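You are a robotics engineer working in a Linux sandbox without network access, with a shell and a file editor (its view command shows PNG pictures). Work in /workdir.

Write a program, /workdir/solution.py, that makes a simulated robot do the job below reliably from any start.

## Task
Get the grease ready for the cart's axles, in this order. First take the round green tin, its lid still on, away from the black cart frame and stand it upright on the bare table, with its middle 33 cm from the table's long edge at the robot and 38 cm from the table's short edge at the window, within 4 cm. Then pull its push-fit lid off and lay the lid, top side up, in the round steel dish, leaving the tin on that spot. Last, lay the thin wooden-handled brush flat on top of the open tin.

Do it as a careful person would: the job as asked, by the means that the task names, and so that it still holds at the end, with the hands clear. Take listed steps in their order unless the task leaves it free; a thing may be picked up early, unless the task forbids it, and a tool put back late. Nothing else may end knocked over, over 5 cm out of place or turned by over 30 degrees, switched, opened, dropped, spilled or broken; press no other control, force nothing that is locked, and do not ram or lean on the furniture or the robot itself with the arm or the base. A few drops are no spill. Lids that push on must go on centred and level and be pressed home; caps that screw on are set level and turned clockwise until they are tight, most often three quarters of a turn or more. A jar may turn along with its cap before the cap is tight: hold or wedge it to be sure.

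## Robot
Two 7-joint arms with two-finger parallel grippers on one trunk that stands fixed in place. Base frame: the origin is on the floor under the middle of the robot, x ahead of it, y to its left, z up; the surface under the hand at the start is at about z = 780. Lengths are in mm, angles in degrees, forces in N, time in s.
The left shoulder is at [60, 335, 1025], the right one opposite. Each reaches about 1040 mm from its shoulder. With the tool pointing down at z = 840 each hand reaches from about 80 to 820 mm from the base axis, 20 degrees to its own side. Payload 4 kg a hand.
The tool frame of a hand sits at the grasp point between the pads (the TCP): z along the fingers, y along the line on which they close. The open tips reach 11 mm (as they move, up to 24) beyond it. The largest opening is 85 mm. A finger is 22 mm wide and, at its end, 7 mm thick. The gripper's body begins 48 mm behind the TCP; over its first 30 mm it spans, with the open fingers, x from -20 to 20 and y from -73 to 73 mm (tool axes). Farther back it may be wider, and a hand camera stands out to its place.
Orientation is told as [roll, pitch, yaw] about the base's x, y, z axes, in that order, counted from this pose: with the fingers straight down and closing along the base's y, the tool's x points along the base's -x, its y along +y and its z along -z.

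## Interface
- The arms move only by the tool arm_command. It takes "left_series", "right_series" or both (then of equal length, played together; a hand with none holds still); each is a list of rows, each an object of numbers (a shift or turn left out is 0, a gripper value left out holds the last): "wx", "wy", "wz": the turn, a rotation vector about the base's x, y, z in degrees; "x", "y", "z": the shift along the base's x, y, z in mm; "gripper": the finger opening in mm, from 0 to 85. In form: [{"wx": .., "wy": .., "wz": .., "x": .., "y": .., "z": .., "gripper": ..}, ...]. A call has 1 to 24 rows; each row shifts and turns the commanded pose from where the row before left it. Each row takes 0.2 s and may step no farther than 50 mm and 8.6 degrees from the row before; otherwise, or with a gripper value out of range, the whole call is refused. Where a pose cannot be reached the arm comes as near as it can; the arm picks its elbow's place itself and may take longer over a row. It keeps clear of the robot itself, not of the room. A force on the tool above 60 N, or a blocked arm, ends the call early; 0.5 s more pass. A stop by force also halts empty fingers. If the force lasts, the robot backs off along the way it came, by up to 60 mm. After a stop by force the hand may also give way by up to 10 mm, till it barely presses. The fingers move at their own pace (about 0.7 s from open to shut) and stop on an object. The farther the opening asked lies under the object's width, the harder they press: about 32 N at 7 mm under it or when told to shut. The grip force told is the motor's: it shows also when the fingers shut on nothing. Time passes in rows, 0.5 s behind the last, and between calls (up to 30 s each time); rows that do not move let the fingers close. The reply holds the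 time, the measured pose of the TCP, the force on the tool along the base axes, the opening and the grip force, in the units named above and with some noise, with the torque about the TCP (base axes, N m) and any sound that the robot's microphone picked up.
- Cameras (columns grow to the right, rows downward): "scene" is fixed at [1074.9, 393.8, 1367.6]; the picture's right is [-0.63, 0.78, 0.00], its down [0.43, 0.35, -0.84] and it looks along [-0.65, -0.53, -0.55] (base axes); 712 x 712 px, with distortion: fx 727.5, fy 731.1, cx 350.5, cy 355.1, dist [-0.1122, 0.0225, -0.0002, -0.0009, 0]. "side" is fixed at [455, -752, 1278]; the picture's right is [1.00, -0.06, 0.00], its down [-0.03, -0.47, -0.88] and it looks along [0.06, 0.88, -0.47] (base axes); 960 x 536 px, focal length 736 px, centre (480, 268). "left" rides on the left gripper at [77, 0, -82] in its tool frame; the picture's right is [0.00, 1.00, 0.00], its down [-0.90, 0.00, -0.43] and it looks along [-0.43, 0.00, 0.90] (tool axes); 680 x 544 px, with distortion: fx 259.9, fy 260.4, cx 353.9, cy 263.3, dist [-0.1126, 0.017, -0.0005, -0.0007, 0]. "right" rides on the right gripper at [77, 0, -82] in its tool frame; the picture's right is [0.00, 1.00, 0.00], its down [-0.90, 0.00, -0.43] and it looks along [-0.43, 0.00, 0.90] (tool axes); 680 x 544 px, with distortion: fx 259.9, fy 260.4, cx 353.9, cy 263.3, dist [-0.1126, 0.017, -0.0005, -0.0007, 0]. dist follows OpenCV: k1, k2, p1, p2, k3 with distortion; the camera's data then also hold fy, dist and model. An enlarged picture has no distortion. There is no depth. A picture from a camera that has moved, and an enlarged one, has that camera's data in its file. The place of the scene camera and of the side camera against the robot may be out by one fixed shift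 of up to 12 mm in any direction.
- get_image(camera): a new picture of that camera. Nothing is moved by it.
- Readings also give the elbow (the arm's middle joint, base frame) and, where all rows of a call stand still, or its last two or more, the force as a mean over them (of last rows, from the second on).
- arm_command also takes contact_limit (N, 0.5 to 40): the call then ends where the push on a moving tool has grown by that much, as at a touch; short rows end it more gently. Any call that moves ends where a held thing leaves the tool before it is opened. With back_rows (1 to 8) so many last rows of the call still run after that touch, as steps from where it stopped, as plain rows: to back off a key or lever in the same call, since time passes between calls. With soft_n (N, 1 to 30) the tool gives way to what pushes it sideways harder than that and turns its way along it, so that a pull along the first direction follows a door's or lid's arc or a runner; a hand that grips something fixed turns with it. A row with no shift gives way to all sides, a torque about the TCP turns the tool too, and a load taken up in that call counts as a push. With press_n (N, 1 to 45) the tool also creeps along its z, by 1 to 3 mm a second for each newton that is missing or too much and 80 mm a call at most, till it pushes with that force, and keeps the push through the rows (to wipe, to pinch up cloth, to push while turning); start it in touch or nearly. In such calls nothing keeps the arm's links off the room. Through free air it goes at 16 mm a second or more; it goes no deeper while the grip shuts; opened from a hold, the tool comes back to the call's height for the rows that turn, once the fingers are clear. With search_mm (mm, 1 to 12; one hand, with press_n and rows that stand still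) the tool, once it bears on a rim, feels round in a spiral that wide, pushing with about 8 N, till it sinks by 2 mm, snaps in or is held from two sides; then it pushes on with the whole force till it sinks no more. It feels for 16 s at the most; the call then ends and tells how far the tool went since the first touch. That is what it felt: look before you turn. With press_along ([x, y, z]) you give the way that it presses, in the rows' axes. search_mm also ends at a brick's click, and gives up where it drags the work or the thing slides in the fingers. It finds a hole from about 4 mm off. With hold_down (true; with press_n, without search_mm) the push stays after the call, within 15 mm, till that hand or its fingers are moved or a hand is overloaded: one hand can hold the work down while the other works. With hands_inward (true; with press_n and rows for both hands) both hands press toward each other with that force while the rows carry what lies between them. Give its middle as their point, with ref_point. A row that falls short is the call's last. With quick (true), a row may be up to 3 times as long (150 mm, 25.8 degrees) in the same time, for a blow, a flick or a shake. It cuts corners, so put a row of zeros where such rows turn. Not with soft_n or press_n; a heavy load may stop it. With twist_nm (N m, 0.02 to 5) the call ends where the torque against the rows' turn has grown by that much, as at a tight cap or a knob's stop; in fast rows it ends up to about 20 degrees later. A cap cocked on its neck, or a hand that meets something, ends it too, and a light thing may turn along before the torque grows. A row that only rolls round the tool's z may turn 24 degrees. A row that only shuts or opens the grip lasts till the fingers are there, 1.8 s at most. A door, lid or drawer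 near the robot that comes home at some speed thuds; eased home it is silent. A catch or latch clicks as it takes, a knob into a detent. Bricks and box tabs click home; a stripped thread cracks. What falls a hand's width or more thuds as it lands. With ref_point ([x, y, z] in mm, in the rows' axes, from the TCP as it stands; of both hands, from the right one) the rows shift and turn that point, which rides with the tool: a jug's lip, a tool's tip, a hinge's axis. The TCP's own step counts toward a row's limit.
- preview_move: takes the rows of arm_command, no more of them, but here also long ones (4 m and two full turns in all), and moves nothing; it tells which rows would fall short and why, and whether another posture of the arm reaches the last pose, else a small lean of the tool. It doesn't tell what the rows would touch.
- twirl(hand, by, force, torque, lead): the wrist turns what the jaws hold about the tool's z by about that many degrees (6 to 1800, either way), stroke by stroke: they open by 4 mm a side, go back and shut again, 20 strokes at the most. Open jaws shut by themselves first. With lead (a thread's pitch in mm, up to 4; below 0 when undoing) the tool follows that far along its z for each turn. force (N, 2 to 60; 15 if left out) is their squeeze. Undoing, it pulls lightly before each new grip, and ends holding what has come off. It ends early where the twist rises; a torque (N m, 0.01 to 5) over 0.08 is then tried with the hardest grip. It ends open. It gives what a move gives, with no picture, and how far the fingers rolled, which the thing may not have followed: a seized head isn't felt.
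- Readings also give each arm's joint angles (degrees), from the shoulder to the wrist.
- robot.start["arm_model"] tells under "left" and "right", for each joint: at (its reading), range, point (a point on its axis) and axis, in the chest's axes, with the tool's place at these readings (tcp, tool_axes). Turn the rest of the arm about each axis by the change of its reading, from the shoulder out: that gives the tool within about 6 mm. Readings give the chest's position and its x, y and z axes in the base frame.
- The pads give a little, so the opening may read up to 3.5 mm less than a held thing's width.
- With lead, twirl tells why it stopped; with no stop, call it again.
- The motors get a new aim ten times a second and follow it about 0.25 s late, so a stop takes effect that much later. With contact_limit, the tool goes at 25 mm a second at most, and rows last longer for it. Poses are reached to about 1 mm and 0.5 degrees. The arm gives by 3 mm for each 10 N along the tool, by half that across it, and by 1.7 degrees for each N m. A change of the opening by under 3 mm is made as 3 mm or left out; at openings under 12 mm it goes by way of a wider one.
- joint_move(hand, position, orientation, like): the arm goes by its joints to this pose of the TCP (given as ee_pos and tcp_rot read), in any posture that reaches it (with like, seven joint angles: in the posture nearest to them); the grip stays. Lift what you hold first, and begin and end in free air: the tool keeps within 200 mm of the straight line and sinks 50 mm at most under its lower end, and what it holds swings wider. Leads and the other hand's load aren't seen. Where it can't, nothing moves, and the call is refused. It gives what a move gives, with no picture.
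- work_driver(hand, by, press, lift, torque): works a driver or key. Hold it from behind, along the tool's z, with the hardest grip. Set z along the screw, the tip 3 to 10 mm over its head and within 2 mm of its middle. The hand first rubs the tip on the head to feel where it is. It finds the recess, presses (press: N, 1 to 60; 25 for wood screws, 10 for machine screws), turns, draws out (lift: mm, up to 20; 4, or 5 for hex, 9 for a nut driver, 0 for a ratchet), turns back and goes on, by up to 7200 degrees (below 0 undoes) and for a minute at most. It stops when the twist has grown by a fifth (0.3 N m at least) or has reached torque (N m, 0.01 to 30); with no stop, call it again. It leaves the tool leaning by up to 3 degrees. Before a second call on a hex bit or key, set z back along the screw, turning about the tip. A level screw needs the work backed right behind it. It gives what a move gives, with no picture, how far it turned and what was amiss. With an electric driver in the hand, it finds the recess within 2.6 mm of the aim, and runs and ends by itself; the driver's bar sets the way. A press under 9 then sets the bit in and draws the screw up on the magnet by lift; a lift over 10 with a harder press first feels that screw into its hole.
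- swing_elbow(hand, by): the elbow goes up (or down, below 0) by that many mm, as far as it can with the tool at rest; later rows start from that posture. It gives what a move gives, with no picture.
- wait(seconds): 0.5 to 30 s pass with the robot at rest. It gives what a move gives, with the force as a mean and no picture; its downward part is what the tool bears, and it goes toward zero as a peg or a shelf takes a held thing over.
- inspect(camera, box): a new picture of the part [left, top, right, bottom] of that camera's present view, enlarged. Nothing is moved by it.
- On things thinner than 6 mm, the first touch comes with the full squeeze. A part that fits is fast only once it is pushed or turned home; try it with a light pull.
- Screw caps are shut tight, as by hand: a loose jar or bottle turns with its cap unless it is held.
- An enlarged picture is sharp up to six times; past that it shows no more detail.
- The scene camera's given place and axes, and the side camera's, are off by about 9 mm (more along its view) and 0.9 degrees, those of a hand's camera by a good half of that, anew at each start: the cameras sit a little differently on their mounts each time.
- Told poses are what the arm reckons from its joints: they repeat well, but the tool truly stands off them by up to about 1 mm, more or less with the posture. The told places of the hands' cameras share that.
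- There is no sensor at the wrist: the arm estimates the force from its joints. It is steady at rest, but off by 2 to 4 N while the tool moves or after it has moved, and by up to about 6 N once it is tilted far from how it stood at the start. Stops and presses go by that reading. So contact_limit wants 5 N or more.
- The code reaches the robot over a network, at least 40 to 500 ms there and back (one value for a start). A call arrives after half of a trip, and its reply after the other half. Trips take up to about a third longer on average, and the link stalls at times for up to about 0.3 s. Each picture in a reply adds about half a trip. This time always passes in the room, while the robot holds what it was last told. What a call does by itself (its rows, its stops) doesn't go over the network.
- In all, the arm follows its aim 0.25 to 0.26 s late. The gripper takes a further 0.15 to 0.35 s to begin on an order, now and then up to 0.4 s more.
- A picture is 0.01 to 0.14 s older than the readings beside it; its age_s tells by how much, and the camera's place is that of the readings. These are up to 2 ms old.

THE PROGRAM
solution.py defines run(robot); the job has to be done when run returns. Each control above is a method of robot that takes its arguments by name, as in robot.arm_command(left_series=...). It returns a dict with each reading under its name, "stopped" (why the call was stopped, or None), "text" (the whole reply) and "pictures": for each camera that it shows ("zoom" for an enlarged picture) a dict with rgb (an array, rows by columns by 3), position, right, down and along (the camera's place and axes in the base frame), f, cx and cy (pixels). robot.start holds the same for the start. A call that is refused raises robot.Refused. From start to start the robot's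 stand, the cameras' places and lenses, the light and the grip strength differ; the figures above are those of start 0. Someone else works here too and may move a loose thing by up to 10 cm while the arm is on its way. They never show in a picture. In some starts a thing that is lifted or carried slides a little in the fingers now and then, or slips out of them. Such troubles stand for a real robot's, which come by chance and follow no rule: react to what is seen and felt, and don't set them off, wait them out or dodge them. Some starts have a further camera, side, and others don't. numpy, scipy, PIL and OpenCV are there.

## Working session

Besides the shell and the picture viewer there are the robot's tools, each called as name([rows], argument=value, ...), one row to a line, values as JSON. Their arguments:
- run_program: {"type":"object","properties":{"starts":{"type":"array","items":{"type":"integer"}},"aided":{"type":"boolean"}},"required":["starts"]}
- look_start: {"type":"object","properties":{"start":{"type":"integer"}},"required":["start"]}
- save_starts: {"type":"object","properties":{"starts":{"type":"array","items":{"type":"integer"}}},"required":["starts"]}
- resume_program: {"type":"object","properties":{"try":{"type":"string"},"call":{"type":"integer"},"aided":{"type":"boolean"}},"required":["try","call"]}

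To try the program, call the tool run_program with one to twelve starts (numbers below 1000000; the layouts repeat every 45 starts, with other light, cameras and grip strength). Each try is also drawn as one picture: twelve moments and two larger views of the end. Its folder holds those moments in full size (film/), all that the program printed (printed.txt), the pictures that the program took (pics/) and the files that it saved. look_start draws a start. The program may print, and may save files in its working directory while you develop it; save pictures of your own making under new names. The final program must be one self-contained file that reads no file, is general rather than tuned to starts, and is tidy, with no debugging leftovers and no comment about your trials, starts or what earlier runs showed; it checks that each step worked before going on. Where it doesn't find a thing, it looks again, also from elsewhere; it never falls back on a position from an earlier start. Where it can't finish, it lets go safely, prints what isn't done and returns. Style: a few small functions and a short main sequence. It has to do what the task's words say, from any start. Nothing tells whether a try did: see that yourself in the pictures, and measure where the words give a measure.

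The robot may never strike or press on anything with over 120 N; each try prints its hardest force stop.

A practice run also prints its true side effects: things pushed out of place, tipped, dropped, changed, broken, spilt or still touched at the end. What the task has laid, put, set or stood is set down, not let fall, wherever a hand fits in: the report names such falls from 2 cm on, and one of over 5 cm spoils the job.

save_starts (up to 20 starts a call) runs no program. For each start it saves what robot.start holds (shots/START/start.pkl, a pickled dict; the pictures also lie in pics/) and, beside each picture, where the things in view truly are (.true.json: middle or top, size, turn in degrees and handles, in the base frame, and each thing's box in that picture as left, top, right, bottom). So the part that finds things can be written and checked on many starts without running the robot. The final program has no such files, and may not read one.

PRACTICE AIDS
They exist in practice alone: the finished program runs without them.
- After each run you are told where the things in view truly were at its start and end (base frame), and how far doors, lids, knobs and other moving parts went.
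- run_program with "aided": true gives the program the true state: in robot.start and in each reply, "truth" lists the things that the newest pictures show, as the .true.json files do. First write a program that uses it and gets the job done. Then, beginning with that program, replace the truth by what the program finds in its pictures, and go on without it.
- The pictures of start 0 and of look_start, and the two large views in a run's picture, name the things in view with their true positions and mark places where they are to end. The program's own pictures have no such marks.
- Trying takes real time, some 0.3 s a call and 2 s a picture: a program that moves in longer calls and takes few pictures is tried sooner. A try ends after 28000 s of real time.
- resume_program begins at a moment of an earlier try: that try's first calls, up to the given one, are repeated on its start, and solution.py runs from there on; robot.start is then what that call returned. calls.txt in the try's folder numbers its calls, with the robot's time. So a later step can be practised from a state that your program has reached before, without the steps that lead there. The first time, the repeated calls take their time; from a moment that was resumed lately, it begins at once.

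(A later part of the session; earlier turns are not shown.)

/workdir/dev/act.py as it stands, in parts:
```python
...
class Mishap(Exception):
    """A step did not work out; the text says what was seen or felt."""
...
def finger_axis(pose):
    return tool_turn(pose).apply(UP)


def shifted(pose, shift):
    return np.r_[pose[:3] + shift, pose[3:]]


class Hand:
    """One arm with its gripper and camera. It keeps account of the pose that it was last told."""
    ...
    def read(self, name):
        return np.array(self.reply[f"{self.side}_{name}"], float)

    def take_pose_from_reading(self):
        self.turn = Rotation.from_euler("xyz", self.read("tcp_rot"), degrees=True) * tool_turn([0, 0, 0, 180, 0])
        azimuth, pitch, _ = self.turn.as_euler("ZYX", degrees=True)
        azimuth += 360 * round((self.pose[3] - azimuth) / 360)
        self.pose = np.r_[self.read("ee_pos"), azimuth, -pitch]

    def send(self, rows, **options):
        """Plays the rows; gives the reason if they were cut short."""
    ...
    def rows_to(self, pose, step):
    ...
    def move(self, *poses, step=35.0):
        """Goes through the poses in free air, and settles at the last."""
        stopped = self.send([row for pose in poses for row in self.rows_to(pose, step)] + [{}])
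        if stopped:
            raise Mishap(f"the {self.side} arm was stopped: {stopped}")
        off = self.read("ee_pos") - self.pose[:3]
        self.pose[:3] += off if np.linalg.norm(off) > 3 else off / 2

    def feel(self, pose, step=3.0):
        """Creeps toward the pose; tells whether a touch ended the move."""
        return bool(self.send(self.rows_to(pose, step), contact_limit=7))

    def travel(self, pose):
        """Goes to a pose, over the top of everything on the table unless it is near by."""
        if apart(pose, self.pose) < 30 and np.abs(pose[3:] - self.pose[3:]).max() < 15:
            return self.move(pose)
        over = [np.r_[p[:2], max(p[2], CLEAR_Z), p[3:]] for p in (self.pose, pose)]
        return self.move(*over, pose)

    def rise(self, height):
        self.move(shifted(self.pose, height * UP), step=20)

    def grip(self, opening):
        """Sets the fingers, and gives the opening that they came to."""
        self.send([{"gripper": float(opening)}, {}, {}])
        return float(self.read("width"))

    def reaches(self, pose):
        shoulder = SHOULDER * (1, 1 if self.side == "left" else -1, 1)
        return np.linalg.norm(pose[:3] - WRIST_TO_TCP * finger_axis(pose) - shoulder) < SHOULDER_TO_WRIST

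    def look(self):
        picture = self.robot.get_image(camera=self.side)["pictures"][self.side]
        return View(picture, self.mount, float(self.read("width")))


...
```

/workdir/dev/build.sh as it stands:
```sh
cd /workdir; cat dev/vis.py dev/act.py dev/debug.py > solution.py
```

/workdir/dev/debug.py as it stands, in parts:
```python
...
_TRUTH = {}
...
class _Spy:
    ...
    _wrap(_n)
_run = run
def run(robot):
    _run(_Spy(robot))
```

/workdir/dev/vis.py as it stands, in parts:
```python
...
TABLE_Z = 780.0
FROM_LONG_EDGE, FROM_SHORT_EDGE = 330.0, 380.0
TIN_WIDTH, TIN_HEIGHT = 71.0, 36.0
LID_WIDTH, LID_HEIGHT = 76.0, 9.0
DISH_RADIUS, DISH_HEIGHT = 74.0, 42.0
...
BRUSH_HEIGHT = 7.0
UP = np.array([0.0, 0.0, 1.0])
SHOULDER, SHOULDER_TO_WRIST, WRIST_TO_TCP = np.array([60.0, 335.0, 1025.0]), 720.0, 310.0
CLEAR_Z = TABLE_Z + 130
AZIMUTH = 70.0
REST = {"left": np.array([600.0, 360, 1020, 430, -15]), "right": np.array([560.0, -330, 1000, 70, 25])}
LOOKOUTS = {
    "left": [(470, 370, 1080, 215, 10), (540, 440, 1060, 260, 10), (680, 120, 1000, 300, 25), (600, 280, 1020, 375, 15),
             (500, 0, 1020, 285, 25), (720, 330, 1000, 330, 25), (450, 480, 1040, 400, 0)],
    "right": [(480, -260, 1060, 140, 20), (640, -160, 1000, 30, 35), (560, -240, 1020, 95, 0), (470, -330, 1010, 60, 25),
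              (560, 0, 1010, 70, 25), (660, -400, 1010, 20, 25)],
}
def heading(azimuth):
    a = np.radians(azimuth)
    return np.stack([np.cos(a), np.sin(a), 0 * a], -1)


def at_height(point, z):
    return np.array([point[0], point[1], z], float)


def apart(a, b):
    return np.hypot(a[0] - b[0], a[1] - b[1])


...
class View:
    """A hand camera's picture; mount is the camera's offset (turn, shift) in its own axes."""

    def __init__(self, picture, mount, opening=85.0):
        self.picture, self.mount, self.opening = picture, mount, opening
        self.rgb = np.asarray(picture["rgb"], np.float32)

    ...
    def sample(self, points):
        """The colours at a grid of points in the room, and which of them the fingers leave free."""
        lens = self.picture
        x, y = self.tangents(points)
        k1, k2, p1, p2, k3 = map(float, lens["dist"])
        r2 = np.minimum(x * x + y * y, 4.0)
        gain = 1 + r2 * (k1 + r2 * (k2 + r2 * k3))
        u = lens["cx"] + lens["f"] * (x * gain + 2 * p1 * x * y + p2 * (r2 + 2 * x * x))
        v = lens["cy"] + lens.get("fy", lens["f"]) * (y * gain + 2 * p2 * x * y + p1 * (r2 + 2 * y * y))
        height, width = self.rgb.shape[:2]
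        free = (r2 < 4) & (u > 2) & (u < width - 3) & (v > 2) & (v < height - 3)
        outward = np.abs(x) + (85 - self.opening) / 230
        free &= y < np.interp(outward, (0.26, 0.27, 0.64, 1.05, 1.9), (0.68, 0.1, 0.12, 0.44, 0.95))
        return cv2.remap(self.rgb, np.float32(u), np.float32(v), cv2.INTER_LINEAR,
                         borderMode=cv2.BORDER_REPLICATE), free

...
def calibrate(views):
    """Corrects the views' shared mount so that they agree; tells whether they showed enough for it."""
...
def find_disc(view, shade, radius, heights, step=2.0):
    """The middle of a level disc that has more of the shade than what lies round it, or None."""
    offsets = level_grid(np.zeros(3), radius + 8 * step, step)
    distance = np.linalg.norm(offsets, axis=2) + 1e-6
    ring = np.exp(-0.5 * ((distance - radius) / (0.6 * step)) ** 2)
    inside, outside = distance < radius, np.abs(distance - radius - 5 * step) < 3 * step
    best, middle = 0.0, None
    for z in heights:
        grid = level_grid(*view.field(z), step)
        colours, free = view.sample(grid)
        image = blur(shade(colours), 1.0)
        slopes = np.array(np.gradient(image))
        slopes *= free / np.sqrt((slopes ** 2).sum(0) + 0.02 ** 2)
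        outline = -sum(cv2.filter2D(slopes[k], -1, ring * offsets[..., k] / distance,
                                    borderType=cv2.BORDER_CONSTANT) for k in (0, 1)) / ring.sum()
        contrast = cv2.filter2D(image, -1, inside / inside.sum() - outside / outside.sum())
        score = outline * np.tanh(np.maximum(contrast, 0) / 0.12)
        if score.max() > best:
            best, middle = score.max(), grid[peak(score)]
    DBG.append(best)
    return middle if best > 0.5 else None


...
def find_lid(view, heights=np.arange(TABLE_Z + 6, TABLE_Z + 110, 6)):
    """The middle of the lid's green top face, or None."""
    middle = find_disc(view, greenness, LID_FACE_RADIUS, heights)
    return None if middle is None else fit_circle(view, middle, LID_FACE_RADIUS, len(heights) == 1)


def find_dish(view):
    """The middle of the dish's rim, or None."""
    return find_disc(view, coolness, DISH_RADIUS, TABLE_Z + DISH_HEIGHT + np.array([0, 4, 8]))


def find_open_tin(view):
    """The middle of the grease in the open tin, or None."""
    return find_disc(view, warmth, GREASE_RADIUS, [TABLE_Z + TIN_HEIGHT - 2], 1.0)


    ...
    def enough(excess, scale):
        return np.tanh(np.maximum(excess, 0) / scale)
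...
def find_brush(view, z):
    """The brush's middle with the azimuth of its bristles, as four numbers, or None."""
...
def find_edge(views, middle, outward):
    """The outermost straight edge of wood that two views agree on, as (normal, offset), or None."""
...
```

```bash
cd /workdir; cut -c1-190 runs/009_start3/log.txt; ls runs/009_start3/pics | grep png | tr '\n' ' '
```

```text
1 t3 L 10  [ 469.7  370.3 1079.7] [-0.1  9.9 34.8] F [-1.  -0.5  0. ] w 85.1 0.0
2 get_image left tin [573.0, -239.0, 844.0] y90 t0 brush [820.0, -69.0, 792.0] y90 t0 tin lid [573.0, -239.0, 859.0] y90 t0
3 t6 L 10  [ 540.4  439.9 1060.2] [ 0.1 10.1 80.2] F [-0.6  0.4  1.2] w 85.1 0.1
4 get_image left tin [573.0, -239.0, 844.0] y90 t0 brush [820.0, -69.0, 792.0] y90 t0 tin lid [573.0, -239.0, 859.0] y90 t0
5 t9 L 14  [679.9 119.9 999.6] [  0.   24.9 119.9] F [0.3 0.5 0. ] w 85.1 0.0
6 get_image left tin [573.0, -239.0, 844.0] y90 t0 brush [820.0, -69.0, 792.0] y90 t0 tin lid [573.0, -239.0, 859.0] y90 t0
7 t12 L 14  [ 599.2  280.6 1019.6] [   0.1   15.2 -164.9] F [-1.2 -1.8 -1. ] w 85.1 0.0
8 get_image left tin [573.0, -239.0, 844.0] y90 t0 brush [820.0, -69.0, 792.0] y90 t0 tin lid [573.0, -239.0, 859.0] y90 t0
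    calibrate (True, array([-0. , -0. ,  0. ,  1.2, -5.3, -0.6])) [] 0.9s
    find_spot [710. 190. 780.] ['0.95', '0.90'] 0.6s
9 t17 L 12  [ 599.6  360.6 1020. ] [  -0.3  -15.  -109.9] F [0.4 0.6 0. ] w 85.1 0.2
    find_spot [710. 190. 780.] ['0.95', '0.90'] 0.5s
10 t20 R 9  [ 479.9 -259.7 1060. ] [  0.1  20.  -40. ] F [ 0.5 -0.5 -1.1] w 85.1 0.1
11 get_image right tin [573.0, -239.0, 844.0] y90 t0 brush [820.0, -69.0, 792.0] y90 t0 tin lid [573.0, -239.0, 859.0] y90 t0
12 t24 R 18  [ 640.1 -159.5 1000.3] [   0.    35.1 -149.7] F [-0.6 -1.7  0.9] w 85.1 0.0
13 get_image right tin [573.0, -239.0, 844.0] y90 t0 brush [820.0, -69.0, 792.0] y90 t0 tin lid [573.0, -239.0, 859.0] y90 t0
14 t27 R 13  [ 560.5 -239.9 1020.1] [ -0.1   0.  -84.9] F [ 0.8 -0.6 -0.6] w 85.1 0.2
15 get_image right tin [573.0, -239.0, 844.0] y90 t0 brush [820.0, -69.0, 792.0] y90 t0 tin lid [573.0, -239.0, 859.0] y90 t0
16 t30 R 9  [ 471.  -329.8 1009.9] [   0.    25.1 -119.9] F [-1.1 -1.7 -0.1] w 85.1 0.1
17 get_image right tin [573.0, -239.0, 844.0] y90 t0 brush [820.0, -69.0, 792.0] y90 t0 tin lid [573.0, -239.0, 859.0] y90 t0
    calibrate (True, array([-0.5,  0.2, -0.2, -0.5, -2.6, -4.8])) [] 0.8s
18 t32 R 6  [ 559.7 -329.7  999.5] [   0.    25.1 -110.2] F [-0.9 -0.6  0. ] w 85.1 0.0
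    find_lid [ 573.2 -240.2  863.3] ['0.95'] 0.5s
19 t35 R 7  [ 573.  -240.   903.7] [  -0.1   34.9 -109.9] F [-1.  -0.4  1.3] w 85.1 0.0
20 get_image right tin [573.0, -239.0, 844.0] y90 t0 brush [820.0, -69.0, 792.0] y90 t0 tin lid [573.0, -239.0, 859.0] y90 t0
    find_lid [ 573.4 -240.2  862.9] ['0.96'] 0.3s
21 t36 R 2  [ 572.9 -239.9  882.9] [  -0.1   34.9 -109.9] F [-0.2 -1.   0.5] w 85.1 0.0
22 t38 R 5 feel [ 572.6 -239.9  857.9] [  -0.1   34.9 -109.9] F [-0.4 -1.3  1.4] w 85.1 0.0
23 t40 R 3  [ 572.6 -240.2  858.1] [  -0.1   34.9 -109.9] F [-0.4 -1.6  2.1] w 74.4 33.3
24 t45 R 22  [709.1 189.3 831.7] [  -0.1   34.9 -109.9] F [-0.5 -2.1 -2.1] w 74.4 33.0
25 t48 R 16 feel [710.1 190.5 812.1] [  -0.1   35.  -109.9] F [-1.  -2.   1.1] w 74.4 33.3 stopped in row 14 (right hand): the force on the tool changed by as much as was asked; the
26 t50 R 3  [709.5 189.6 812.2] [  -0.1   35.  -109.9] F [-1.3 -2.   0.4] w 85.1 0.0
27 t51 R 3  [709.7 189.4 856.5] [  -0.1   35.  -109.9] F [-0.5 -1.5 -0.3] w 85.1 0.0
28 get_image right tin [709.0, 191.0, 798.0] y90 t0 brush [820.0, -69.0, 792.0] y90 t0 tin lid [709.0, 191.0, 813.0] y90 t0
    find_lid [710.3 189.9 816.5] ['0.99'] 0.2s
29 get_image right tin [709.0, 191.0, 798.0] y90 t0 brush [820.0, -69.0, 792.0] y90 t0 tin lid [709.0, 191.0, 813.0] y90 t0
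    find_lid [710.4 189.9 817. ] ['0.99'] 0.0s
30 t53 R 8  [689.4 132.6 796.9] [   0.1   65.1 -110.1] F [-1.2 -2.3  2.2] w 85.1 0.0
31 t55 R 6  [704.2 175.  798.1] [   0.1   65.  -110.1] F [-1.4 -2.8 -0.2] w 85.1 0.1
32 t57 R 3  [704.4 174.8 798.5] [   0.2   65.2 -110.1] F [-1.2 -2.8  0.6] w 69.6 33.2
33 t59 L 9  [735.  258.5 929. ] [  -0.3  -15.  -109.9] F [-0.1  0.5  1.3] w 85.1 0.2
34 t61 L 4  [714.1 201.3 851.8] [  -0.3  -14.9 -110. ] F [-1.1  1.3  0. ] w 85.1 0.1
35 t63 L 7 feel [712.3 194.2 822.4] [  -0.3  -15.  -109.9] F [-0.4  1.3  1.3] w 85.1 0.0
36 t65 L 3  [711.9 194.4 822.5] [  -0.4  -15.  -109.9] F [-1.7  1.6  2.3] w 74.7 32.4
37 t65 L 1  [711.8 194.7 822.4] [  -0.4  -14.9 -109.8] F [-1.3  1.9 -1.7] w 74.7 32.8
37 t65 R 1  [704.9 175.1 798.1] [   0.3   65.5 -109.9] F [-1.1 -4.   4.7] w 69.6 33.1
38 t66 L 1  [711.9 195.  822.5] [  -0.5  -14.9 -109.8] F [ 0.5  2.4 -8.4] w 74.7 32.4
38 t66 R 1  [704.9 175.4 798. ] [   0.3   65.6 -110. ] F [-1.5 -4.4  7.9] w 69.6 33.1
39 t67 L 1  [712.3 194.2 828.2] [  -0.2  -15.  -110. ] F [-0.2  0.4  1.4] w 74.4 32.9 heard: pop
39 t67 R 1  [705.3 174.8 797.6] [   0.7   65.8 -109.6] F [-1.3 -4.1 10.4] w 69.6 32.5 heard: pop
40 t68 L 1  [712.7 194.4 830.9] [  -0.3  -15.  -110. ] F [0.6 0.9 0. ] w 74.4 33.0
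40 t68 R 1  [705.3 174.9 797.6] [   0.7   65.7 -109.6] F [-1.2 -4.1 10.4] w 69.6 33.1
41 t69 R 2  [703.9 174.7 797.9] [   0.4   65.1 -109.9] F [-1.8 -3.9  2.7] w 69.6 32.5
42 t71 L 7  [740.  269.6 855.4] [   0.1  -15.1 -110. ] F [ 0.1  0.4 -0.5] w 74.4 33.0
43 t73 R 3  [704.3 174.6 797.9] [   0.3   65.1 -109.9] F [-1.1 -3.1  1.1] w 85.1 0.0
44 t74 R 5  [685.9 123.7 800.8] [   0.3   65.1 -110. ] F [-0.6 -2.6  0.2] w 85.1 0.2
45 t79 R 20  [ 559.7 -330.6  999.6] [   0.1   25.1 -110.2] F [ 0.1 -1.3  0. ] w 85.1 0.1
    find_dish [490.9 -83.1 830. ] ['0.62'] 0.1s
46 t83 L 17  [493.  -79.5 880.2] [   0.2  -15.1 -110.1] F [-0.4  1.  -0.9] w 74.4 32.8
47 get_image left tin [710.0, 191.0, 798.0] y89 t0 brush [820.0, -69.0, 792.0] y90 t0 tin lid [492.0, -83.0, 871.0] y89 t1
    find_dish [489.8 -79.2 830. ] ['0.51'] 0.0s
48 t85 L 6  [491.7 -74.2 827.6] [   0.1  -15.1 -110. ] F [1.8 0.6 0.9] w 74.4 32.6
49 t87 L 15 feel [491.9 -74.7 819.5] [   0.1  -15.1 -110. ] F [0.1 0.8 0.4] w 74.4 32.5 stopped in row 8 (left hand): the force on the tool changed by as much as was asked; the c
50 t89 L 3  [491.9 -74.8 819.5] [   0.1  -15.1 -110. ] F [0.2 0.8 0.2] w 85.1 0.0
51 t90 L 6  [491.  -74.5 909.3] [   0.1  -15.1 -110. ] F [ 0.1  0.1 -0.7] w 85.1 0.0
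52 get_image left tin [710.0, 191.0, 798.0] y89 t0 brush [820.0, -69.0, 792.0] y90 t0 tin lid [491.0, -78.0, 807.0] y88 t0
    find_lid [492.7 -76.5 813.9] ['0.96'] 0.2s
    find_dish [490.  -80.3 830. ] ['0.85'] 0.0s
53 t96 L 24  [ 475.   277.6 1045.8] [ 0.   5.  79.5] F [-1.6 -0.7  0.5] w 85.1 0.2
54 t98 L 8  [ 471.1  369.3 1080.9] [-0.1 10.1 35. ] F [-0.6 -0.2 -0.1] w 85.1 0.0
55 get_image left tin [710.0, 191.0, 798.0] y89 t0 brush [820.0, -69.0, 792.0] y90 t0 tin lid [491.0, -78.0, 807.0] y88 t0
    find_brush [463.4 421.1 791.  267.5] ['0.74'] 0.8s
56 t102 L 13  [467.7 493.1 873.1] [ 0.1 45.1 87.5] F [0.5 1.9 2.1] w 85.1 0.1
57 get_image left tin [710.0, 191.0, 798.0] y89 t0 brush [820.0, -69.0, 792.0] y90 t0 tin lid [491.0, -78.0, 807.0] y88 t0
    find_brush [444.4 432.5 791.  270.5] ['0.89'] 0.6s
58 t104 L 2  [444.6 505.1 872.8] [ 0.1 45.  90.6] F [ 0.   1.2 -0.1] w 85.1 0.1
59 get_image left tin [710.0, 191.0, 798.0] y89 t0 brush [820.0, -69.0, 792.0] y90 t0 tin lid [491.0, -78.0, 807.0] y88 t0
    find_brush [445.5 432.3 791.  271. ] ['0.67'] 0.6s
60 t107 L 3  [444.7 504.8 872.5] [ 0.1 45.  90.6] F [-0.1  1.2 -0.2] w 39.6 0.1
61 t108 L 4  [445.4 440.7 824. ] [ 0.1 45.  91. ] F [0.5 1.3 0.7] w 39.6 0.1
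62 t112 L 18 feel [445.8 441.5 803.5] [ 0.1 45.  91.1] F [0.2 0.9 1.2] w 39.6 0.0 stopped in row 18 (left hand): the force on the tool changed by as much as was asked; the 
63 t113 L 2  [445.6 441.1 805.1] [ 0.1 45.  91.1] F [-0.3  1.1  0.1] w 39.6 0.0
64 t115 L 3  [443.1 440.7 805.2] [ 0.2 45.1 90.9] F [-3.5  1.8  1.9] w 24.1 32.5
65 t117 L 24  [490.9 418.6 942.6] [  0.   27.6 137.9] F [-1.5  0.3 -0.7] w 0.0 26.7 heard: thud stopped in row 10 (left hand): the held thing left the tool; the commanded pose is now the
000_left.png 000_right.png 000_scene.png 000_side.png 002_left.png 005_left.png 007_left.png 010_left.png 014_right.png 016_right.png 019_right.png 021_right.png 025_right.png 036_right.png 037_right.png 060_left.png 066_left.png 070_left.png 073_left.png 075_left.png 
```

View /workdir/runs/009_start3/film.png

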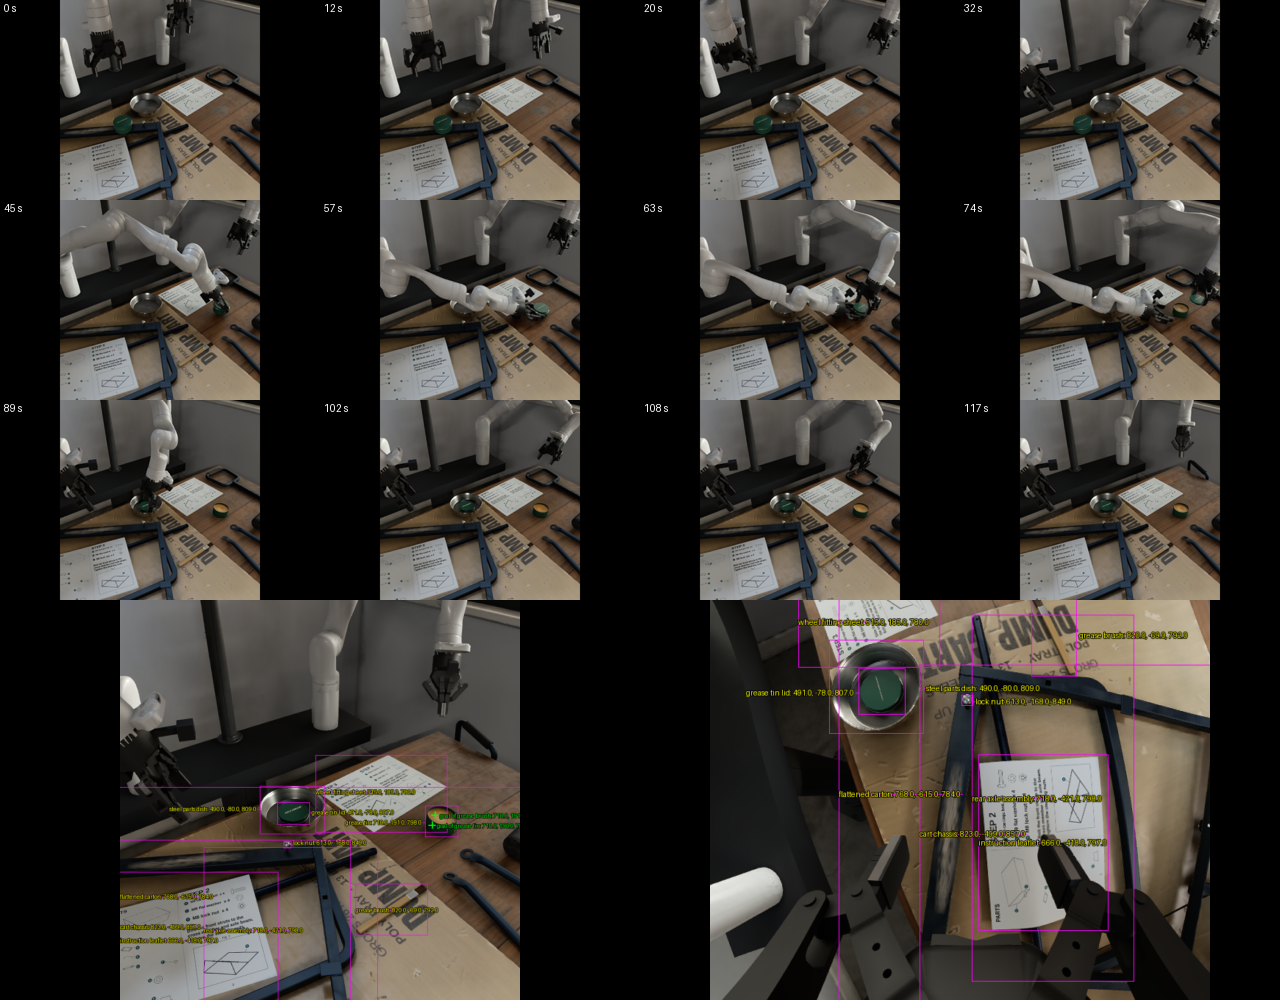

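```bash
cd /workdir; python3 - <<'E'
s=open('dev/vis.py').read()
s=s.replace('''    def __init__(self, picture, mount, opening=85.0):
        self.picture, self.mount, self.opening = picture, mount, opening''','''    def __init__(self, picture, mount, holding=False):
        self.picture, self.mount, self.holding = picture, mount, holding''')
s=s.replace('''        outward = np.abs(x) + (85 - self.opening) / 230
        free &= y < np.interp(outward, (0.26, 0.27, 0.64, 1.05, 1.9), (0.68, 0.1, 0.12, 0.44, 0.95))
''','''        free &= y < np.interp(np.abs(x), *(HELD_OUTLINE if self.holding else OPEN_OUTLINE))
''')
s=s.replace('''CLEAR_Z =''','''# Where the gripper begins in its camera's view: tangents to the side, and tangents downward.
OPEN_OUTLINE = (0.26, 0.27, 0.64, 1.05, 1.9), (0.68, 0.1, 0.12, 0.44, 0.95)
HELD_OUTLINE = (0.2, 0.5, 1.05, 1.9), (-0.05, 0.1, 0.44, 0.95)
CLEAR_Z =''')
s=s.replace('''                                    borderType=cv2.BORDER_CONSTANT) for k in (0, 1)) / ring.sum()
''','''                                    borderType=cv2.BORDER_CONSTANT) for k in (0, 1))
        outline /= np.maximum(cv2.filter2D(np.float32(free), -1, ring), 0.75 * ring.sum())
''')
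open('dev/vis.py','w').write(s)

s=open('dev/act.py').read()
a=s.index('    def look(self):')
s=s[:a]+'''    def holds(self):
        return 3 < self.read("width") < 80 and self.read("gripper_force") > 5

    def look(self):
        picture = self.robot.get_image(camera=self.side)["pictures"][self.side]
        return View(picture, self.mount, self.holds())

    def let_go(self):
        """Sets down whatever the fingers hold, opens them, and lifts the hand clear."""
        self.send([{}])
        if self.holds():
            self.feel(np.r_[at_height(self.pose, TABLE_Z), self.pose[3:]], step=2)
        self.grip(min(self.read("width") + 20, 85))
        self.send(self.rows_to(np.r_[at_height(self.pose, max(self.pose[2], CLEAR_Z)), self.pose[3:]], 15))
        self.grip(85)


def lookouts(hand):
    """Poses to look from: first high above where the hand is, then all over the table."""
    yield np.r_[at_height(hand.pose, TABLE_Z + 200) - 50 * heading(hand.pose[3]), hand.pose[3:]]
    yield from np.array(LOOKOUTS[hand.side], float)


def home_in(hand, name, find, hover, guess):
    """Hovers at a thing until a fresh picture shows it where the hand expects it."""
    elsewhere = lookouts(hand)
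    for _ in range(20):
        pose = next(elsewhere, None) if guess is None else hover(guess)
        if pose is None:
            break
        hand.travel(pose)
        guess = find(hand.look())
        if guess is not None and np.abs(hover(guess) - pose).max() < 6:
            return guess
    raise Mishap(f"the {name} was not found")


def first_found(find, views):
    return next((found for found in map(find, views) if found is not None), None)


# ---------------------------------------------------------------- the steps

def survey(hand, enough=lambda views: True):
    """Looks over the table from one place after another, and calibrates the hand's camera by it."""
    views = [View(hand.robot.start["pictures"][hand.side], hand.mount)]
    for lookout in LOOKOUTS[hand.side]:
        hand.travel(np.array(lookout, float))
        views.insert(0, hand.look())
        if len(views) > 4 and calibrate(views) and enough(views):
            hand.travel(REST[hand.side])
            return views
    raise Mishap(f"the {hand.side} camera did not show enough of the table")


def find_spot(views):
    """Where the tin is to stand, measured from the table's two edges; None if one is not seen."""
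    long_edge = find_edge(views, np.array([400, 330, TABLE_Z]), 180)
    short_edge = find_edge(views, np.array([520, 500, TABLE_Z]), 90)
    if long_edge is None or short_edge is None:
        return None
    normals, offsets = zip(long_edge, short_edge)
    return at_height(np.linalg.solve(normals, np.subtract(offsets, (FROM_LONG_EDGE, FROM_SHORT_EDGE))), TABLE_Z)


def tin_grasp(top):
    return np.r_[top - 5 * UP, AZIMUTH, 35]


def over_tin(top):
    return shifted(tin_grasp(top), 45 * UP)


def stand_tin(right, spot, guess=None):
    """Carries the tin to the spot unless it stands there."""
    goal = spot + (TIN_HEIGHT + 1) * UP
    top = home_in(right, "tin", find_lid, over_tin, guess)
    if np.linalg.norm(top - goal) < 15:
        return
    right.move(shifted(tin_grasp(top), 25 * UP))
    if right.feel(tin_grasp(top), step=5) or right.grip(55) < TIN_WIDTH - 5:
        raise Mishap("the tin was not caught")
    lifted, above = shifted(right.pose, 42 * UP), shifted(tin_grasp(goal), 20 * UP)
    between = np.r_[0.35 * lifted[:2] + 0.65 * above[:2], max(lifted[2], above[2]), above[3:]]
    right.move(lifted, between, above, step=25)
    right.feel(shifted(above, -32 * UP), step=2)
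    right.grip(85)
    if np.linalg.norm(home_in(right, "tin", find_lid, over_tin, goal) - goal) > 15:
        raise Mishap("the tin does not stand on its spot")


def hold_tin(right, top):
    """Takes the tin by its body from the side, below the lid."""
    ahead = heading(AZIMUTH)
    for short in (0, 3, 6):
        hold = np.r_[at_height(top, TABLE_Z + 17.5) - (16 + short) * ahead, AZIMUTH, 65]
        right.move(shifted(hold, 40 * UP - 45 * ahead), shifted(hold, -45 * ahead))
        right.move(hold, step=10)
        width = right.grip(55)
        if TIN_WIDTH - 5 < width < TIN_WIDTH + 0.5:
            return
        right.grip(85)
        right.move(shifted(hold, -45 * ahead), step=10)
    raise Mishap("the tin's body was not caught")


def lid_grasp(top):
    return np.r_[top + 5.5 * UP + 4.5 * heading(AZIMUTH), AZIMUTH + 360, -15]


def pull_apart(left, right):
    """Pulls the lid up in short steps while the other hand keeps the tin down on the table."""
    start = np.array([left.read("ee_pos")[2], right.read("ee_pos")[2]])
    pushed, down = 0.0, 3.0
    for _ in range(20):
        left.reply = right.reply = left.robot.arm_command(left_series=[{"z": 2.0}], right_series=[{"z": -down}])
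        pushed += down
        lid_up, tin_up = np.array([left.read("ee_pos")[2], right.read("ee_pos")[2]]) - start
        if left.reply["stopped"] or lid_up - tin_up > 8:
            break
        down = float(np.clip(tin_up + 3.0, 0, 6)) if lid_up - tin_up < 4 else 0.0
    right.send([{"z": pushed / 2}] * 2)
    left.take_pose_from_reading()


def pull_lid(left, right, spot):
    """Leaves the open tin on its spot, and the lid in the left hand if it is still on the tin."""
    right.travel(over_tin(spot + TIN_HEIGHT * UP))
    view = right.look()
    top = find_lid(view, [TABLE_Z + TIN_HEIGHT + 1])
    if top is None and find_open_tin(view) is not None:
        return right.travel(REST["right"])
    if top is None or apart(top, spot) > 20:
        stand_tin(right, spot, top)
        raise Mishap("the tin had left its spot")
    hold_tin(right, top)
    grasp = lid_grasp(top)
    back = -finger_axis(grasp)
    left.travel(shifted(grasp, 110 * back + 40 * heading(AZIMUTH)))
    left.move(shifted(grasp, 30 * back))
    left.feel(grasp, step=5)
    if left.grip(55) < LID_WIDTH - 5:
        raise Mishap("the lid was not caught")
    pull_apart(left, right)
    left.move(shifted(left.pose, 12 * UP), shifted(left.pose, 25 * UP + 80 * heading(AZIMUTH)), step=20)
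    right.grip(85)
    right.move(shifted(right.pose, 3 * UP - 55 * heading(AZIMUTH)), step=15)
    right.travel(REST["right"])


def lid_in_dish(view):
    lid, rim = find_lid(view), find_dish(view)
    return lid is not None and rim is not None and apart(lid, rim) < 25 and lid[2] < rim[2]


def lay_lid(left, guess=None):
    """Lays the lid in the dish, and first picks it up if it is not in the hand."""
    def behind(point):
        return shifted(lid_grasp(point), 50 * UP - 60 * heading(AZIMUTH))
    if not left.holds():
        grasp = lid_grasp(home_in(left, "lid", find_lid, behind, None))
        if lid_in_dish(left.look()):
            return
        left.move(shifted(grasp, 50 * UP), shifted(grasp, 15 * UP))
        left.feel(shifted(grasp, -8 * UP), step=2)
        left.rise(5.5)
        if left.grip(55) < LID_WIDTH - 5:
            raise Mishap("the lid was not caught")
    rim = home_in(left, "dish", find_dish, behind, guess)
    low = lid_grasp(rim - (DISH_HEIGHT - 38) * UP)
    left.move(shifted(lid_grasp(rim), 40 * UP), low, step=15)
    left.feel(shifted(low, -30 * UP), step=2)
    left.grip(85)
    left.rise(90)
    if not lid_in_dish(left.look()):
        raise Mishap("the lid is not in the dish")


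def brush_pose(underside, azimuth):
    """The pose that has the lower corners of the finger tips at this point."""
    return np.r_[underside + 24.3 * UP - 9 * heading(azimuth), azimuth, 45]


def brush_grasp(hand, brush):
    """The grasp of the brush's middle, as square to it as the arm's reach allows."""
    for skew in (0, 10, -10, 20, -20, 30, -30, 45, -45):
        grasp = brush_pose(brush[:3] - BRUSH_HEIGHT * UP, (brush[3] - 210) % 180 + 210 + skew)
        if hand.reaches(grasp):
            return grasp
    raise Mishap("the brush is out of reach")


def take_brush(left, guess):
    def over_brush(brush):
        grasp = brush_grasp(left, brush)
        return shifted(grasp, -90 * finger_axis(grasp))
    grasp = brush_grasp(left, home_in(left, "brush", lambda view: find_brush(view, TABLE_Z + 11), over_brush, guess))
    left.grip(40)
    left.move(shifted(grasp, 16 * UP))
    left.feel(shifted(grasp, -10 * UP), step=1.5)
    left.rise(1.5)
    if not 6 < left.grip(0) < 18:
        raise Mishap("the brush was not caught")
    left.rise(50)


def lay_brush(left, spot, guess=None):
    def laid(tin):
        return brush_pose(at_height(tin, TABLE_Z + TIN_HEIGHT + 1), 290)

    def before_tin(tin):
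        return shifted(laid(tin), 25 * UP - 95 * heading(290))
    take_brush(left, guess)
    left.move(before_tin(spot), step=25)
    tin = home_in(left, "open tin", find_open_tin, before_tin, spot)
    left.move(shifted(laid(tin), 25 * UP), shifted(laid(tin), 6 * UP), step=15)
    left.feel(shifted(laid(tin), -4 * UP), step=1)
    left.grip(30)
    left.rise(40)
    left.grip(85)
    left.move(shifted(laid(tin), -90 * finger_axis(laid(tin))))
    brush = find_brush(left.look(), TABLE_Z + TIN_HEIGHT + BRUSH_HEIGHT)
    if brush is None or apart(brush, tin) > 20:
        raise Mishap("the brush does not lie on the tin")


def persist(hands, step, *arguments, **hints):
    """Runs a step; after a mishap lets go and tries it afresh, without the hints."""
    for tries_left in (3, 2, 1, 0):
        try:
            return step(*arguments, **hints)
        except Mishap as why:
            if not tries_left:
                raise
            print("Trying again, as", why)
            hints = {}
            for hand in hands:
                hand.let_go()


def run(robot):
    hands = left, right = Hand(robot, "left"), Hand(robot, "right")
    try:
        spot = find_spot(survey(left, lambda views: find_spot(views) is not None))
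        views = survey(right)
        persist([right], stand_tin, right, spot, guess=first_found(find_lid, views))
        persist(hands, pull_lid, left, right, spot)
        persist([left], lay_lid, left, guess=first_found(find_dish, views))
        persist([left], lay_brush, left, spot)
    except (Mishap, robot.Refused) as why:
        print("Not done:", why)
    for hand in hands:
        hand.let_go()
    left.travel(REST["left"])
'''
open('dev/act.py','w').write(s)
s=open('dev/debug.py').read()
s=s.replace("_run = run\n",'''_seen_brush = find_brush
def _true_brush(view, z):
    _seen_brush(view, z)
    t = _TRUTH['grease brush']
    return np.r_[t['centre'][:2], z, t['yaw']]
_run = run
''').replace("    _run(_Spy(robot))","""    if TRUE_BRUSH and 'truth' in robot.start: globals()['find_brush'] = _true_brush
    _run(_Spy(robot))
TRUE_BRUSH = True""")
open('dev/debug.py','w').write(s)
E
sh dev/build.sh; python3 -m py_compile solution.py
```

```text
(no output)
```

run_program(starts=[3,5,6,9], aided=true)

```text
start 3: the program ran to its end; ended at 150 s after 89 calls; force stops 0; side effects: none; picture: runs/010_start3/film.png
truly, at the start (base frame, mm): grease tin middle [573.0, -239.0, 844.0], turned 90.0 degrees; assembly table right end top [710.0, 190.0, 780.0], turned 90.0 degrees; grease brush middle [820.0, -69.0, 792.0], turned 90.0 degrees; grease tin lid middle [573.0, -239.0, 859.0], turned 90.0 degrees; lock nut middle [613.0, -168.0, 849.0], turned 90.0 degrees; steel parts dish middle [490.0, -80.0, 809.0], turned 90.0 degrees; wheel fitting sheet middle [515.0, 185.0, 780.0], its own corners [[633.0, 51.0, 780.0], [613.0, 334.0, 780.0], [397.0, 319.0, 780.0], [417.0, 36.0, 780.0]], 100% lying open; lock nut middle [433.0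, -492.0, 849.0], turned 90.0 degrees; instruction leaflet middle [666.0, -418.0, 797.0], its own corners [[731.0, -584.0, 790.0], [807.0, -311.0, 788.0], [601.0, -252.0, 806.0], [525.0, -526.0, 801.0]], 100% lying open; rear axle assembly middle [718.0, -421.0, 798.0], turned 80.0 degrees
truly, at the end (base frame, mm): grease tin middle [710.0, 190.0, 798.0], turned 89.0 degrees; assembly table right end top [710.0, 190.0, 780.0], turned 90.0 degrees; grease brush middle [709.0, 192.0, 819.0], turned 111.0 degrees; lock nut middle [613.0, -168.0, 849.0], turned 90.0 degrees; instruction leaflet middle [666.0, -418.0, 797.0], its own corners [[731.0, -584.0, 790.0], [807.0, -311.0, 788.0], [601.0, -252.0, 806.0], [525.0, -526.0, 801.0]], 100% lying open; lock nut middle [433.0, -492.0, 849.0], turned 90.0 degrees; rear axle assembly middle [718.0, -421.0, 798.0], turned 80.0 degrees; tow handle middle [862.0, 450.0, 793.0], turned 90.0 degrees; wheel fitting sheet middle [515.0, 185.0, 780.0], its own corners [[633.0, 51.0, 780.0], [613.0, 334.0, 780.0], [397.0, 319.0, 780.0], [417.0, 36.0, 780.0]], 100% lying open; grease tin lid middle [491.0, -77.0, 807.0], turned 86.0 degrees; steel parts dish middle [490.0, -80.0, 809.0], turned 90.0 degrees; rubber mallet middle [1000.0, 295.0, 809.0], turned -177.0 degrees; cart chassis middle [823.0, -499.0, 857.0], turned 90.0 degrees; flattened carton middle [768.0, -615.0, 784.0], turned 90.0 degrees; left rear strut middle [924.0, 169.0, 785.0], turned 123.0 degrees

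start 5: the program ran to its end; ended at 349 s after 174 calls; force stops 0; side effects: grease lid on the floor; picture: runs/010_start5/film.png
truly, at the start (base frame, mm): grease tin middle [523.0, -289.0, 844.0], turned 90.0 degrees; assembly table right end top [660.0, 140.0, 780.0], turned 90.0 degrees; grease brush middle [770.0, -119.0, 792.0], turned 90.0 degrees; grease tin lid middle [523.0, -289.0, 859.0], turned 90.0 degrees; lock nut middle [563.0, -218.0, 849.0], turned 90.0 degrees; steel parts dish middle [440.0, -130.0, 809.0], turned 90.0 degrees; wheel fitting sheet middle [465.0, 135.0, 780.0], its own corners [[583.0, 1.0, 780.0], [563.0, 284.0, 780.0], [347.0, 269.0, 780.0], [367.0, -14.0, 780.0]], 100% lying open; instruction leaflet middle [616.0, -468.0, 797.0], its own corners [[681.0, -634.0, 790.0], [757.0, -361.0, 788.0], [551.0, -302.0, 806.0], [475.0, -576.0, 801.0]], 100% lying open; lock nut middle [383.0, -542.0, 849.0], turned 90.0 degrees; rear axle assembly middle [668.0, -471.0, 798.0], turned 80.0 degrees
truly, at the end (base frame, mm): grease tin middle [748.0, 195.0, 798.0], turned 90.0 degrees; assembly table right end top [660.0, 140.0, 780.0], turned 90.0 degrees; grease brush middle [770.0, -119.0, 792.0], turned 90.0 degrees; rubber mallet middle [950.0, 245.0, 809.0], turned -177.0 degrees; left rear strut middle [874.0, 119.0, 785.0], turned 123.0 degrees; tow handle middle [812.0, 400.0, 793.0], turned 90.0 degrees; lock nut middle [563.0, -218.0, 849.0], turned 90.0 degrees; instruction leaflet middle [616.0, -468.0, 797.0], its own corners [[681.0, -634.0, 790.0], [757.0, -361.0, 788.0], [551.0, -302.0, 806.0], [475.0, -576.0, 801.0]], 100% lying open; rear axle assembly middle [668.0, -471.0, 798.0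], turned 80.0 degrees; right rear strut middle [895.0, 34.0, 785.0], turned -122.0 degrees; steel parts dish middle [440.0, -130.0, 809.0], turned 90.0 degrees; lock nut middle [383.0, -542.0, 849.0], turned 90.0 degrees; wheel fitting sheet middle [465.0, 135.0, 780.0], its own corners [[583.0, 1.0, 780.0], [563.0, 284.0, 780.0], [347.0, 269.0, 780.0], [367.0, -14.0, 780.0]], 100% lying open; cart chassis middle [773.0, -549.0, 857.0], turned 90.0 degrees; flattened carton middle [718.0, -665.0, 784.0], turned 90.0 degrees
Trying again, as the dish was not found
Trying again, as the lid was not caught
Trying again, as the lid was not found
Not done: row 1 steps farther than a row can; nothing moved

start 6: the program ran to its end; ended at 247 s after 125 calls; force stops 0; side effects: none; picture: runs/010_start6/film.png
truly, at the start (base frame, mm): grease tin middle [472.0, -240.0, 844.0], turned 90.0 degrees; assembly table right end top [610.0, 190.0, 780.0], turned 90.0 degrees; grease brush middle [720.0, -70.0, 792.0], turned 90.0 degrees; grease tin lid middle [472.0, -240.0, 859.0], turned 90.0 degrees; lock nut middle [512.0, -168.0, 849.0], turned 90.0 degrees; steel parts dish middle [390.0, -80.0, 809.0], turned 90.0 degrees; wheel fitting sheet middle [415.0, 185.0, 780.0], its own corners [[533.0, 51.0, 780.0], [513.0, 334.0, 780.0], [297.0, 319.0, 780.0], [317.0, 36.0, 780.0]], 100% lying open; lock nut middle [333.0, -492.0, 849.0], turned 90.0 degrees; instruction leaflet middle [566.0, -418.0, 797.0], its own corners [[630.0, -584.0, 790.0], [707.0, -311.0, 788.0], [501.0, -253.0, 806.0], [424.0, -526.0, 801.0]], 100% lying open; rear axle assembly middle [618.0, -422.0, 798.0], turned 80.0 degrees
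truly, at the end (base frame, mm): grease tin middle [614.0, 191.0, 798.0], turned 88.0 degrees; assembly table right end top [610.0, 190.0, 780.0], turned 90.0 degrees; grease brush middle [720.0, -70.0, 792.0], turned 90.0 degrees; instruction leaflet middle [566.0, -418.0, 797.0], its own corners [[630.0, -584.0, 790.0], [707.0, -311.0, 788.0], [501.0, -253.0, 806.0], [424.0, -526.0, 801.0]], 100% lying open; lock nut middle [512.0, -168.0, 849.0], turned 90.0 degrees; rear axle assembly middle [618.0, -422.0, 798.0], turned 80.0 degrees; tow handle middle [762.0, 450.0, 793.0], turned 90.0 degrees; grease tin lid middle [443.0, 476.0, 796.0], turned 54.0 degrees; rubber mallet middle [900.0, 295.0, 809.0], turned -177.0 degrees; lock nut middle [333.0, -492.0, 849.0], turned 90.0 degrees; cart chassis middle [723.0, -499.0, 857.0], turned 90.0 degrees; wheel fitting sheet middle [415.0, 185.0, 780.0], its own corners [[533.0, 51.0, 780.0], [513.0, 334.0, 780.0], [297.0, 319.0, 780.0], [317.0, 36.0, 780.0]], 100% lying open; steel parts dish middle [390.0, -80.0, 809.0], turned 90.0 degrees; left rear strut middle [824.0, 169.0, 785.0], turned 123.0 degrees; flattened carton middle [668.0, -615.0, 784.0], turned 90.0 degrees; tie bar middle [904.0, -597.0, 904.0], turned to 0.0 degrees (shut 0.0, open 30.0)
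truly, parts that move: tie bar turns from 0 (shut) to 30 (open) degrees: 0 at the start, 0 to 0 on the way, 0 at the end
Trying again, as the dish was not found
Trying again, as the lid was not caught
Trying again, as the lid was not caught
Not done: the lid was not caught

start 9: the program ran to its end; ended at 179 s after 103 calls; force stops 0; side effects: none; picture: runs/010_start9/film.png
truly, at the start (base frame, mm): grease tin middle [523.0, -239.0, 844.0], turned 90.0 degrees; assembly table right end top [660.0, 190.0, 780.0], turned 90.0 degrees; grease brush middle [770.0, -69.0, 792.0], turned 90.0 degrees; grease tin lid middle [523.0, -239.0, 859.0], turned 90.0 degrees; lock nut middle [563.0, -168.0, 849.0], turned 90.0 degrees; steel parts dish middle [440.0, -80.0, 809.0], turned 90.0 degrees; lock nut middle [383.0, -492.0, 849.0], turned 90.0 degrees; instruction leaflet middle [616.0, -418.0, 797.0], its own corners [[681.0, -584.0, 790.0], [757.0, -311.0, 788.0], [551.0, -252.0, 806.0], [475.0, -526.0, 801.0]], 100% lying open; wheel fitting sheet middle [465.0, 185.0, 780.0], its own corners [[583.0, 51.0, 780.0], [563.0, 334.0, 780.0], [347.0, 319.0, 780.0], [367.0, 36.0, 780.0]], 100% lying open; rear axle assembly middle [668.0, -421.0, 798.0], turned 80.0 degrees
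truly, at the end (base frame, mm): grease tin middle [661.0, 193.0, 798.0], turned 86.0 degrees; assembly table right end top [660.0, 190.0, 780.0], turned 90.0 degrees; grease brush middle [661.0, 194.0, 819.0], turned 110.0 degrees; lock nut middle [563.0, -168.0, 849.0], turned 90.0 degrees; instruction leaflet middle [616.0, -418.0, 797.0], its own corners [[681.0, -584.0, 790.0], [757.0, -311.0, 788.0], [551.0, -252.0, 806.0], [475.0, -526.0, 801.0]], 100% lying open; rear axle assembly middle [668.0, -421.0, 798.0], turned 80.0 degrees; tow handle middle [812.0, 450.0, 793.0], turned 90.0 degrees; lock nut middle [383.0, -492.0, 849.0], turned 90.0 degrees; wheel fitting sheet middle [465.0, 185.0, 780.0], its own corners [[583.0, 51.0, 780.0], [563.0, 334.0, 780.0], [347.0, 319.0, 780.0], [367.0, 36.0, 780.0]], 100% lying open; grease tin lid middle [441.0, -77.0, 807.0], turned 24.0 degrees; steel parts dish middle [440.0, -80.0, 809.0], turned 90.0 degrees; rubber mallet middle [950.0, 295.0, 809.0], turned -177.0 degrees; cart chassis middle [773.0, -499.0, 857.0], turned 90.0 degrees; flattened carton middle [718.0, -615.0, 784.0], turned 90.0 degrees; left rear strut middle [874.0, 169.0, 785.0], turned 123.0 degrees
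```

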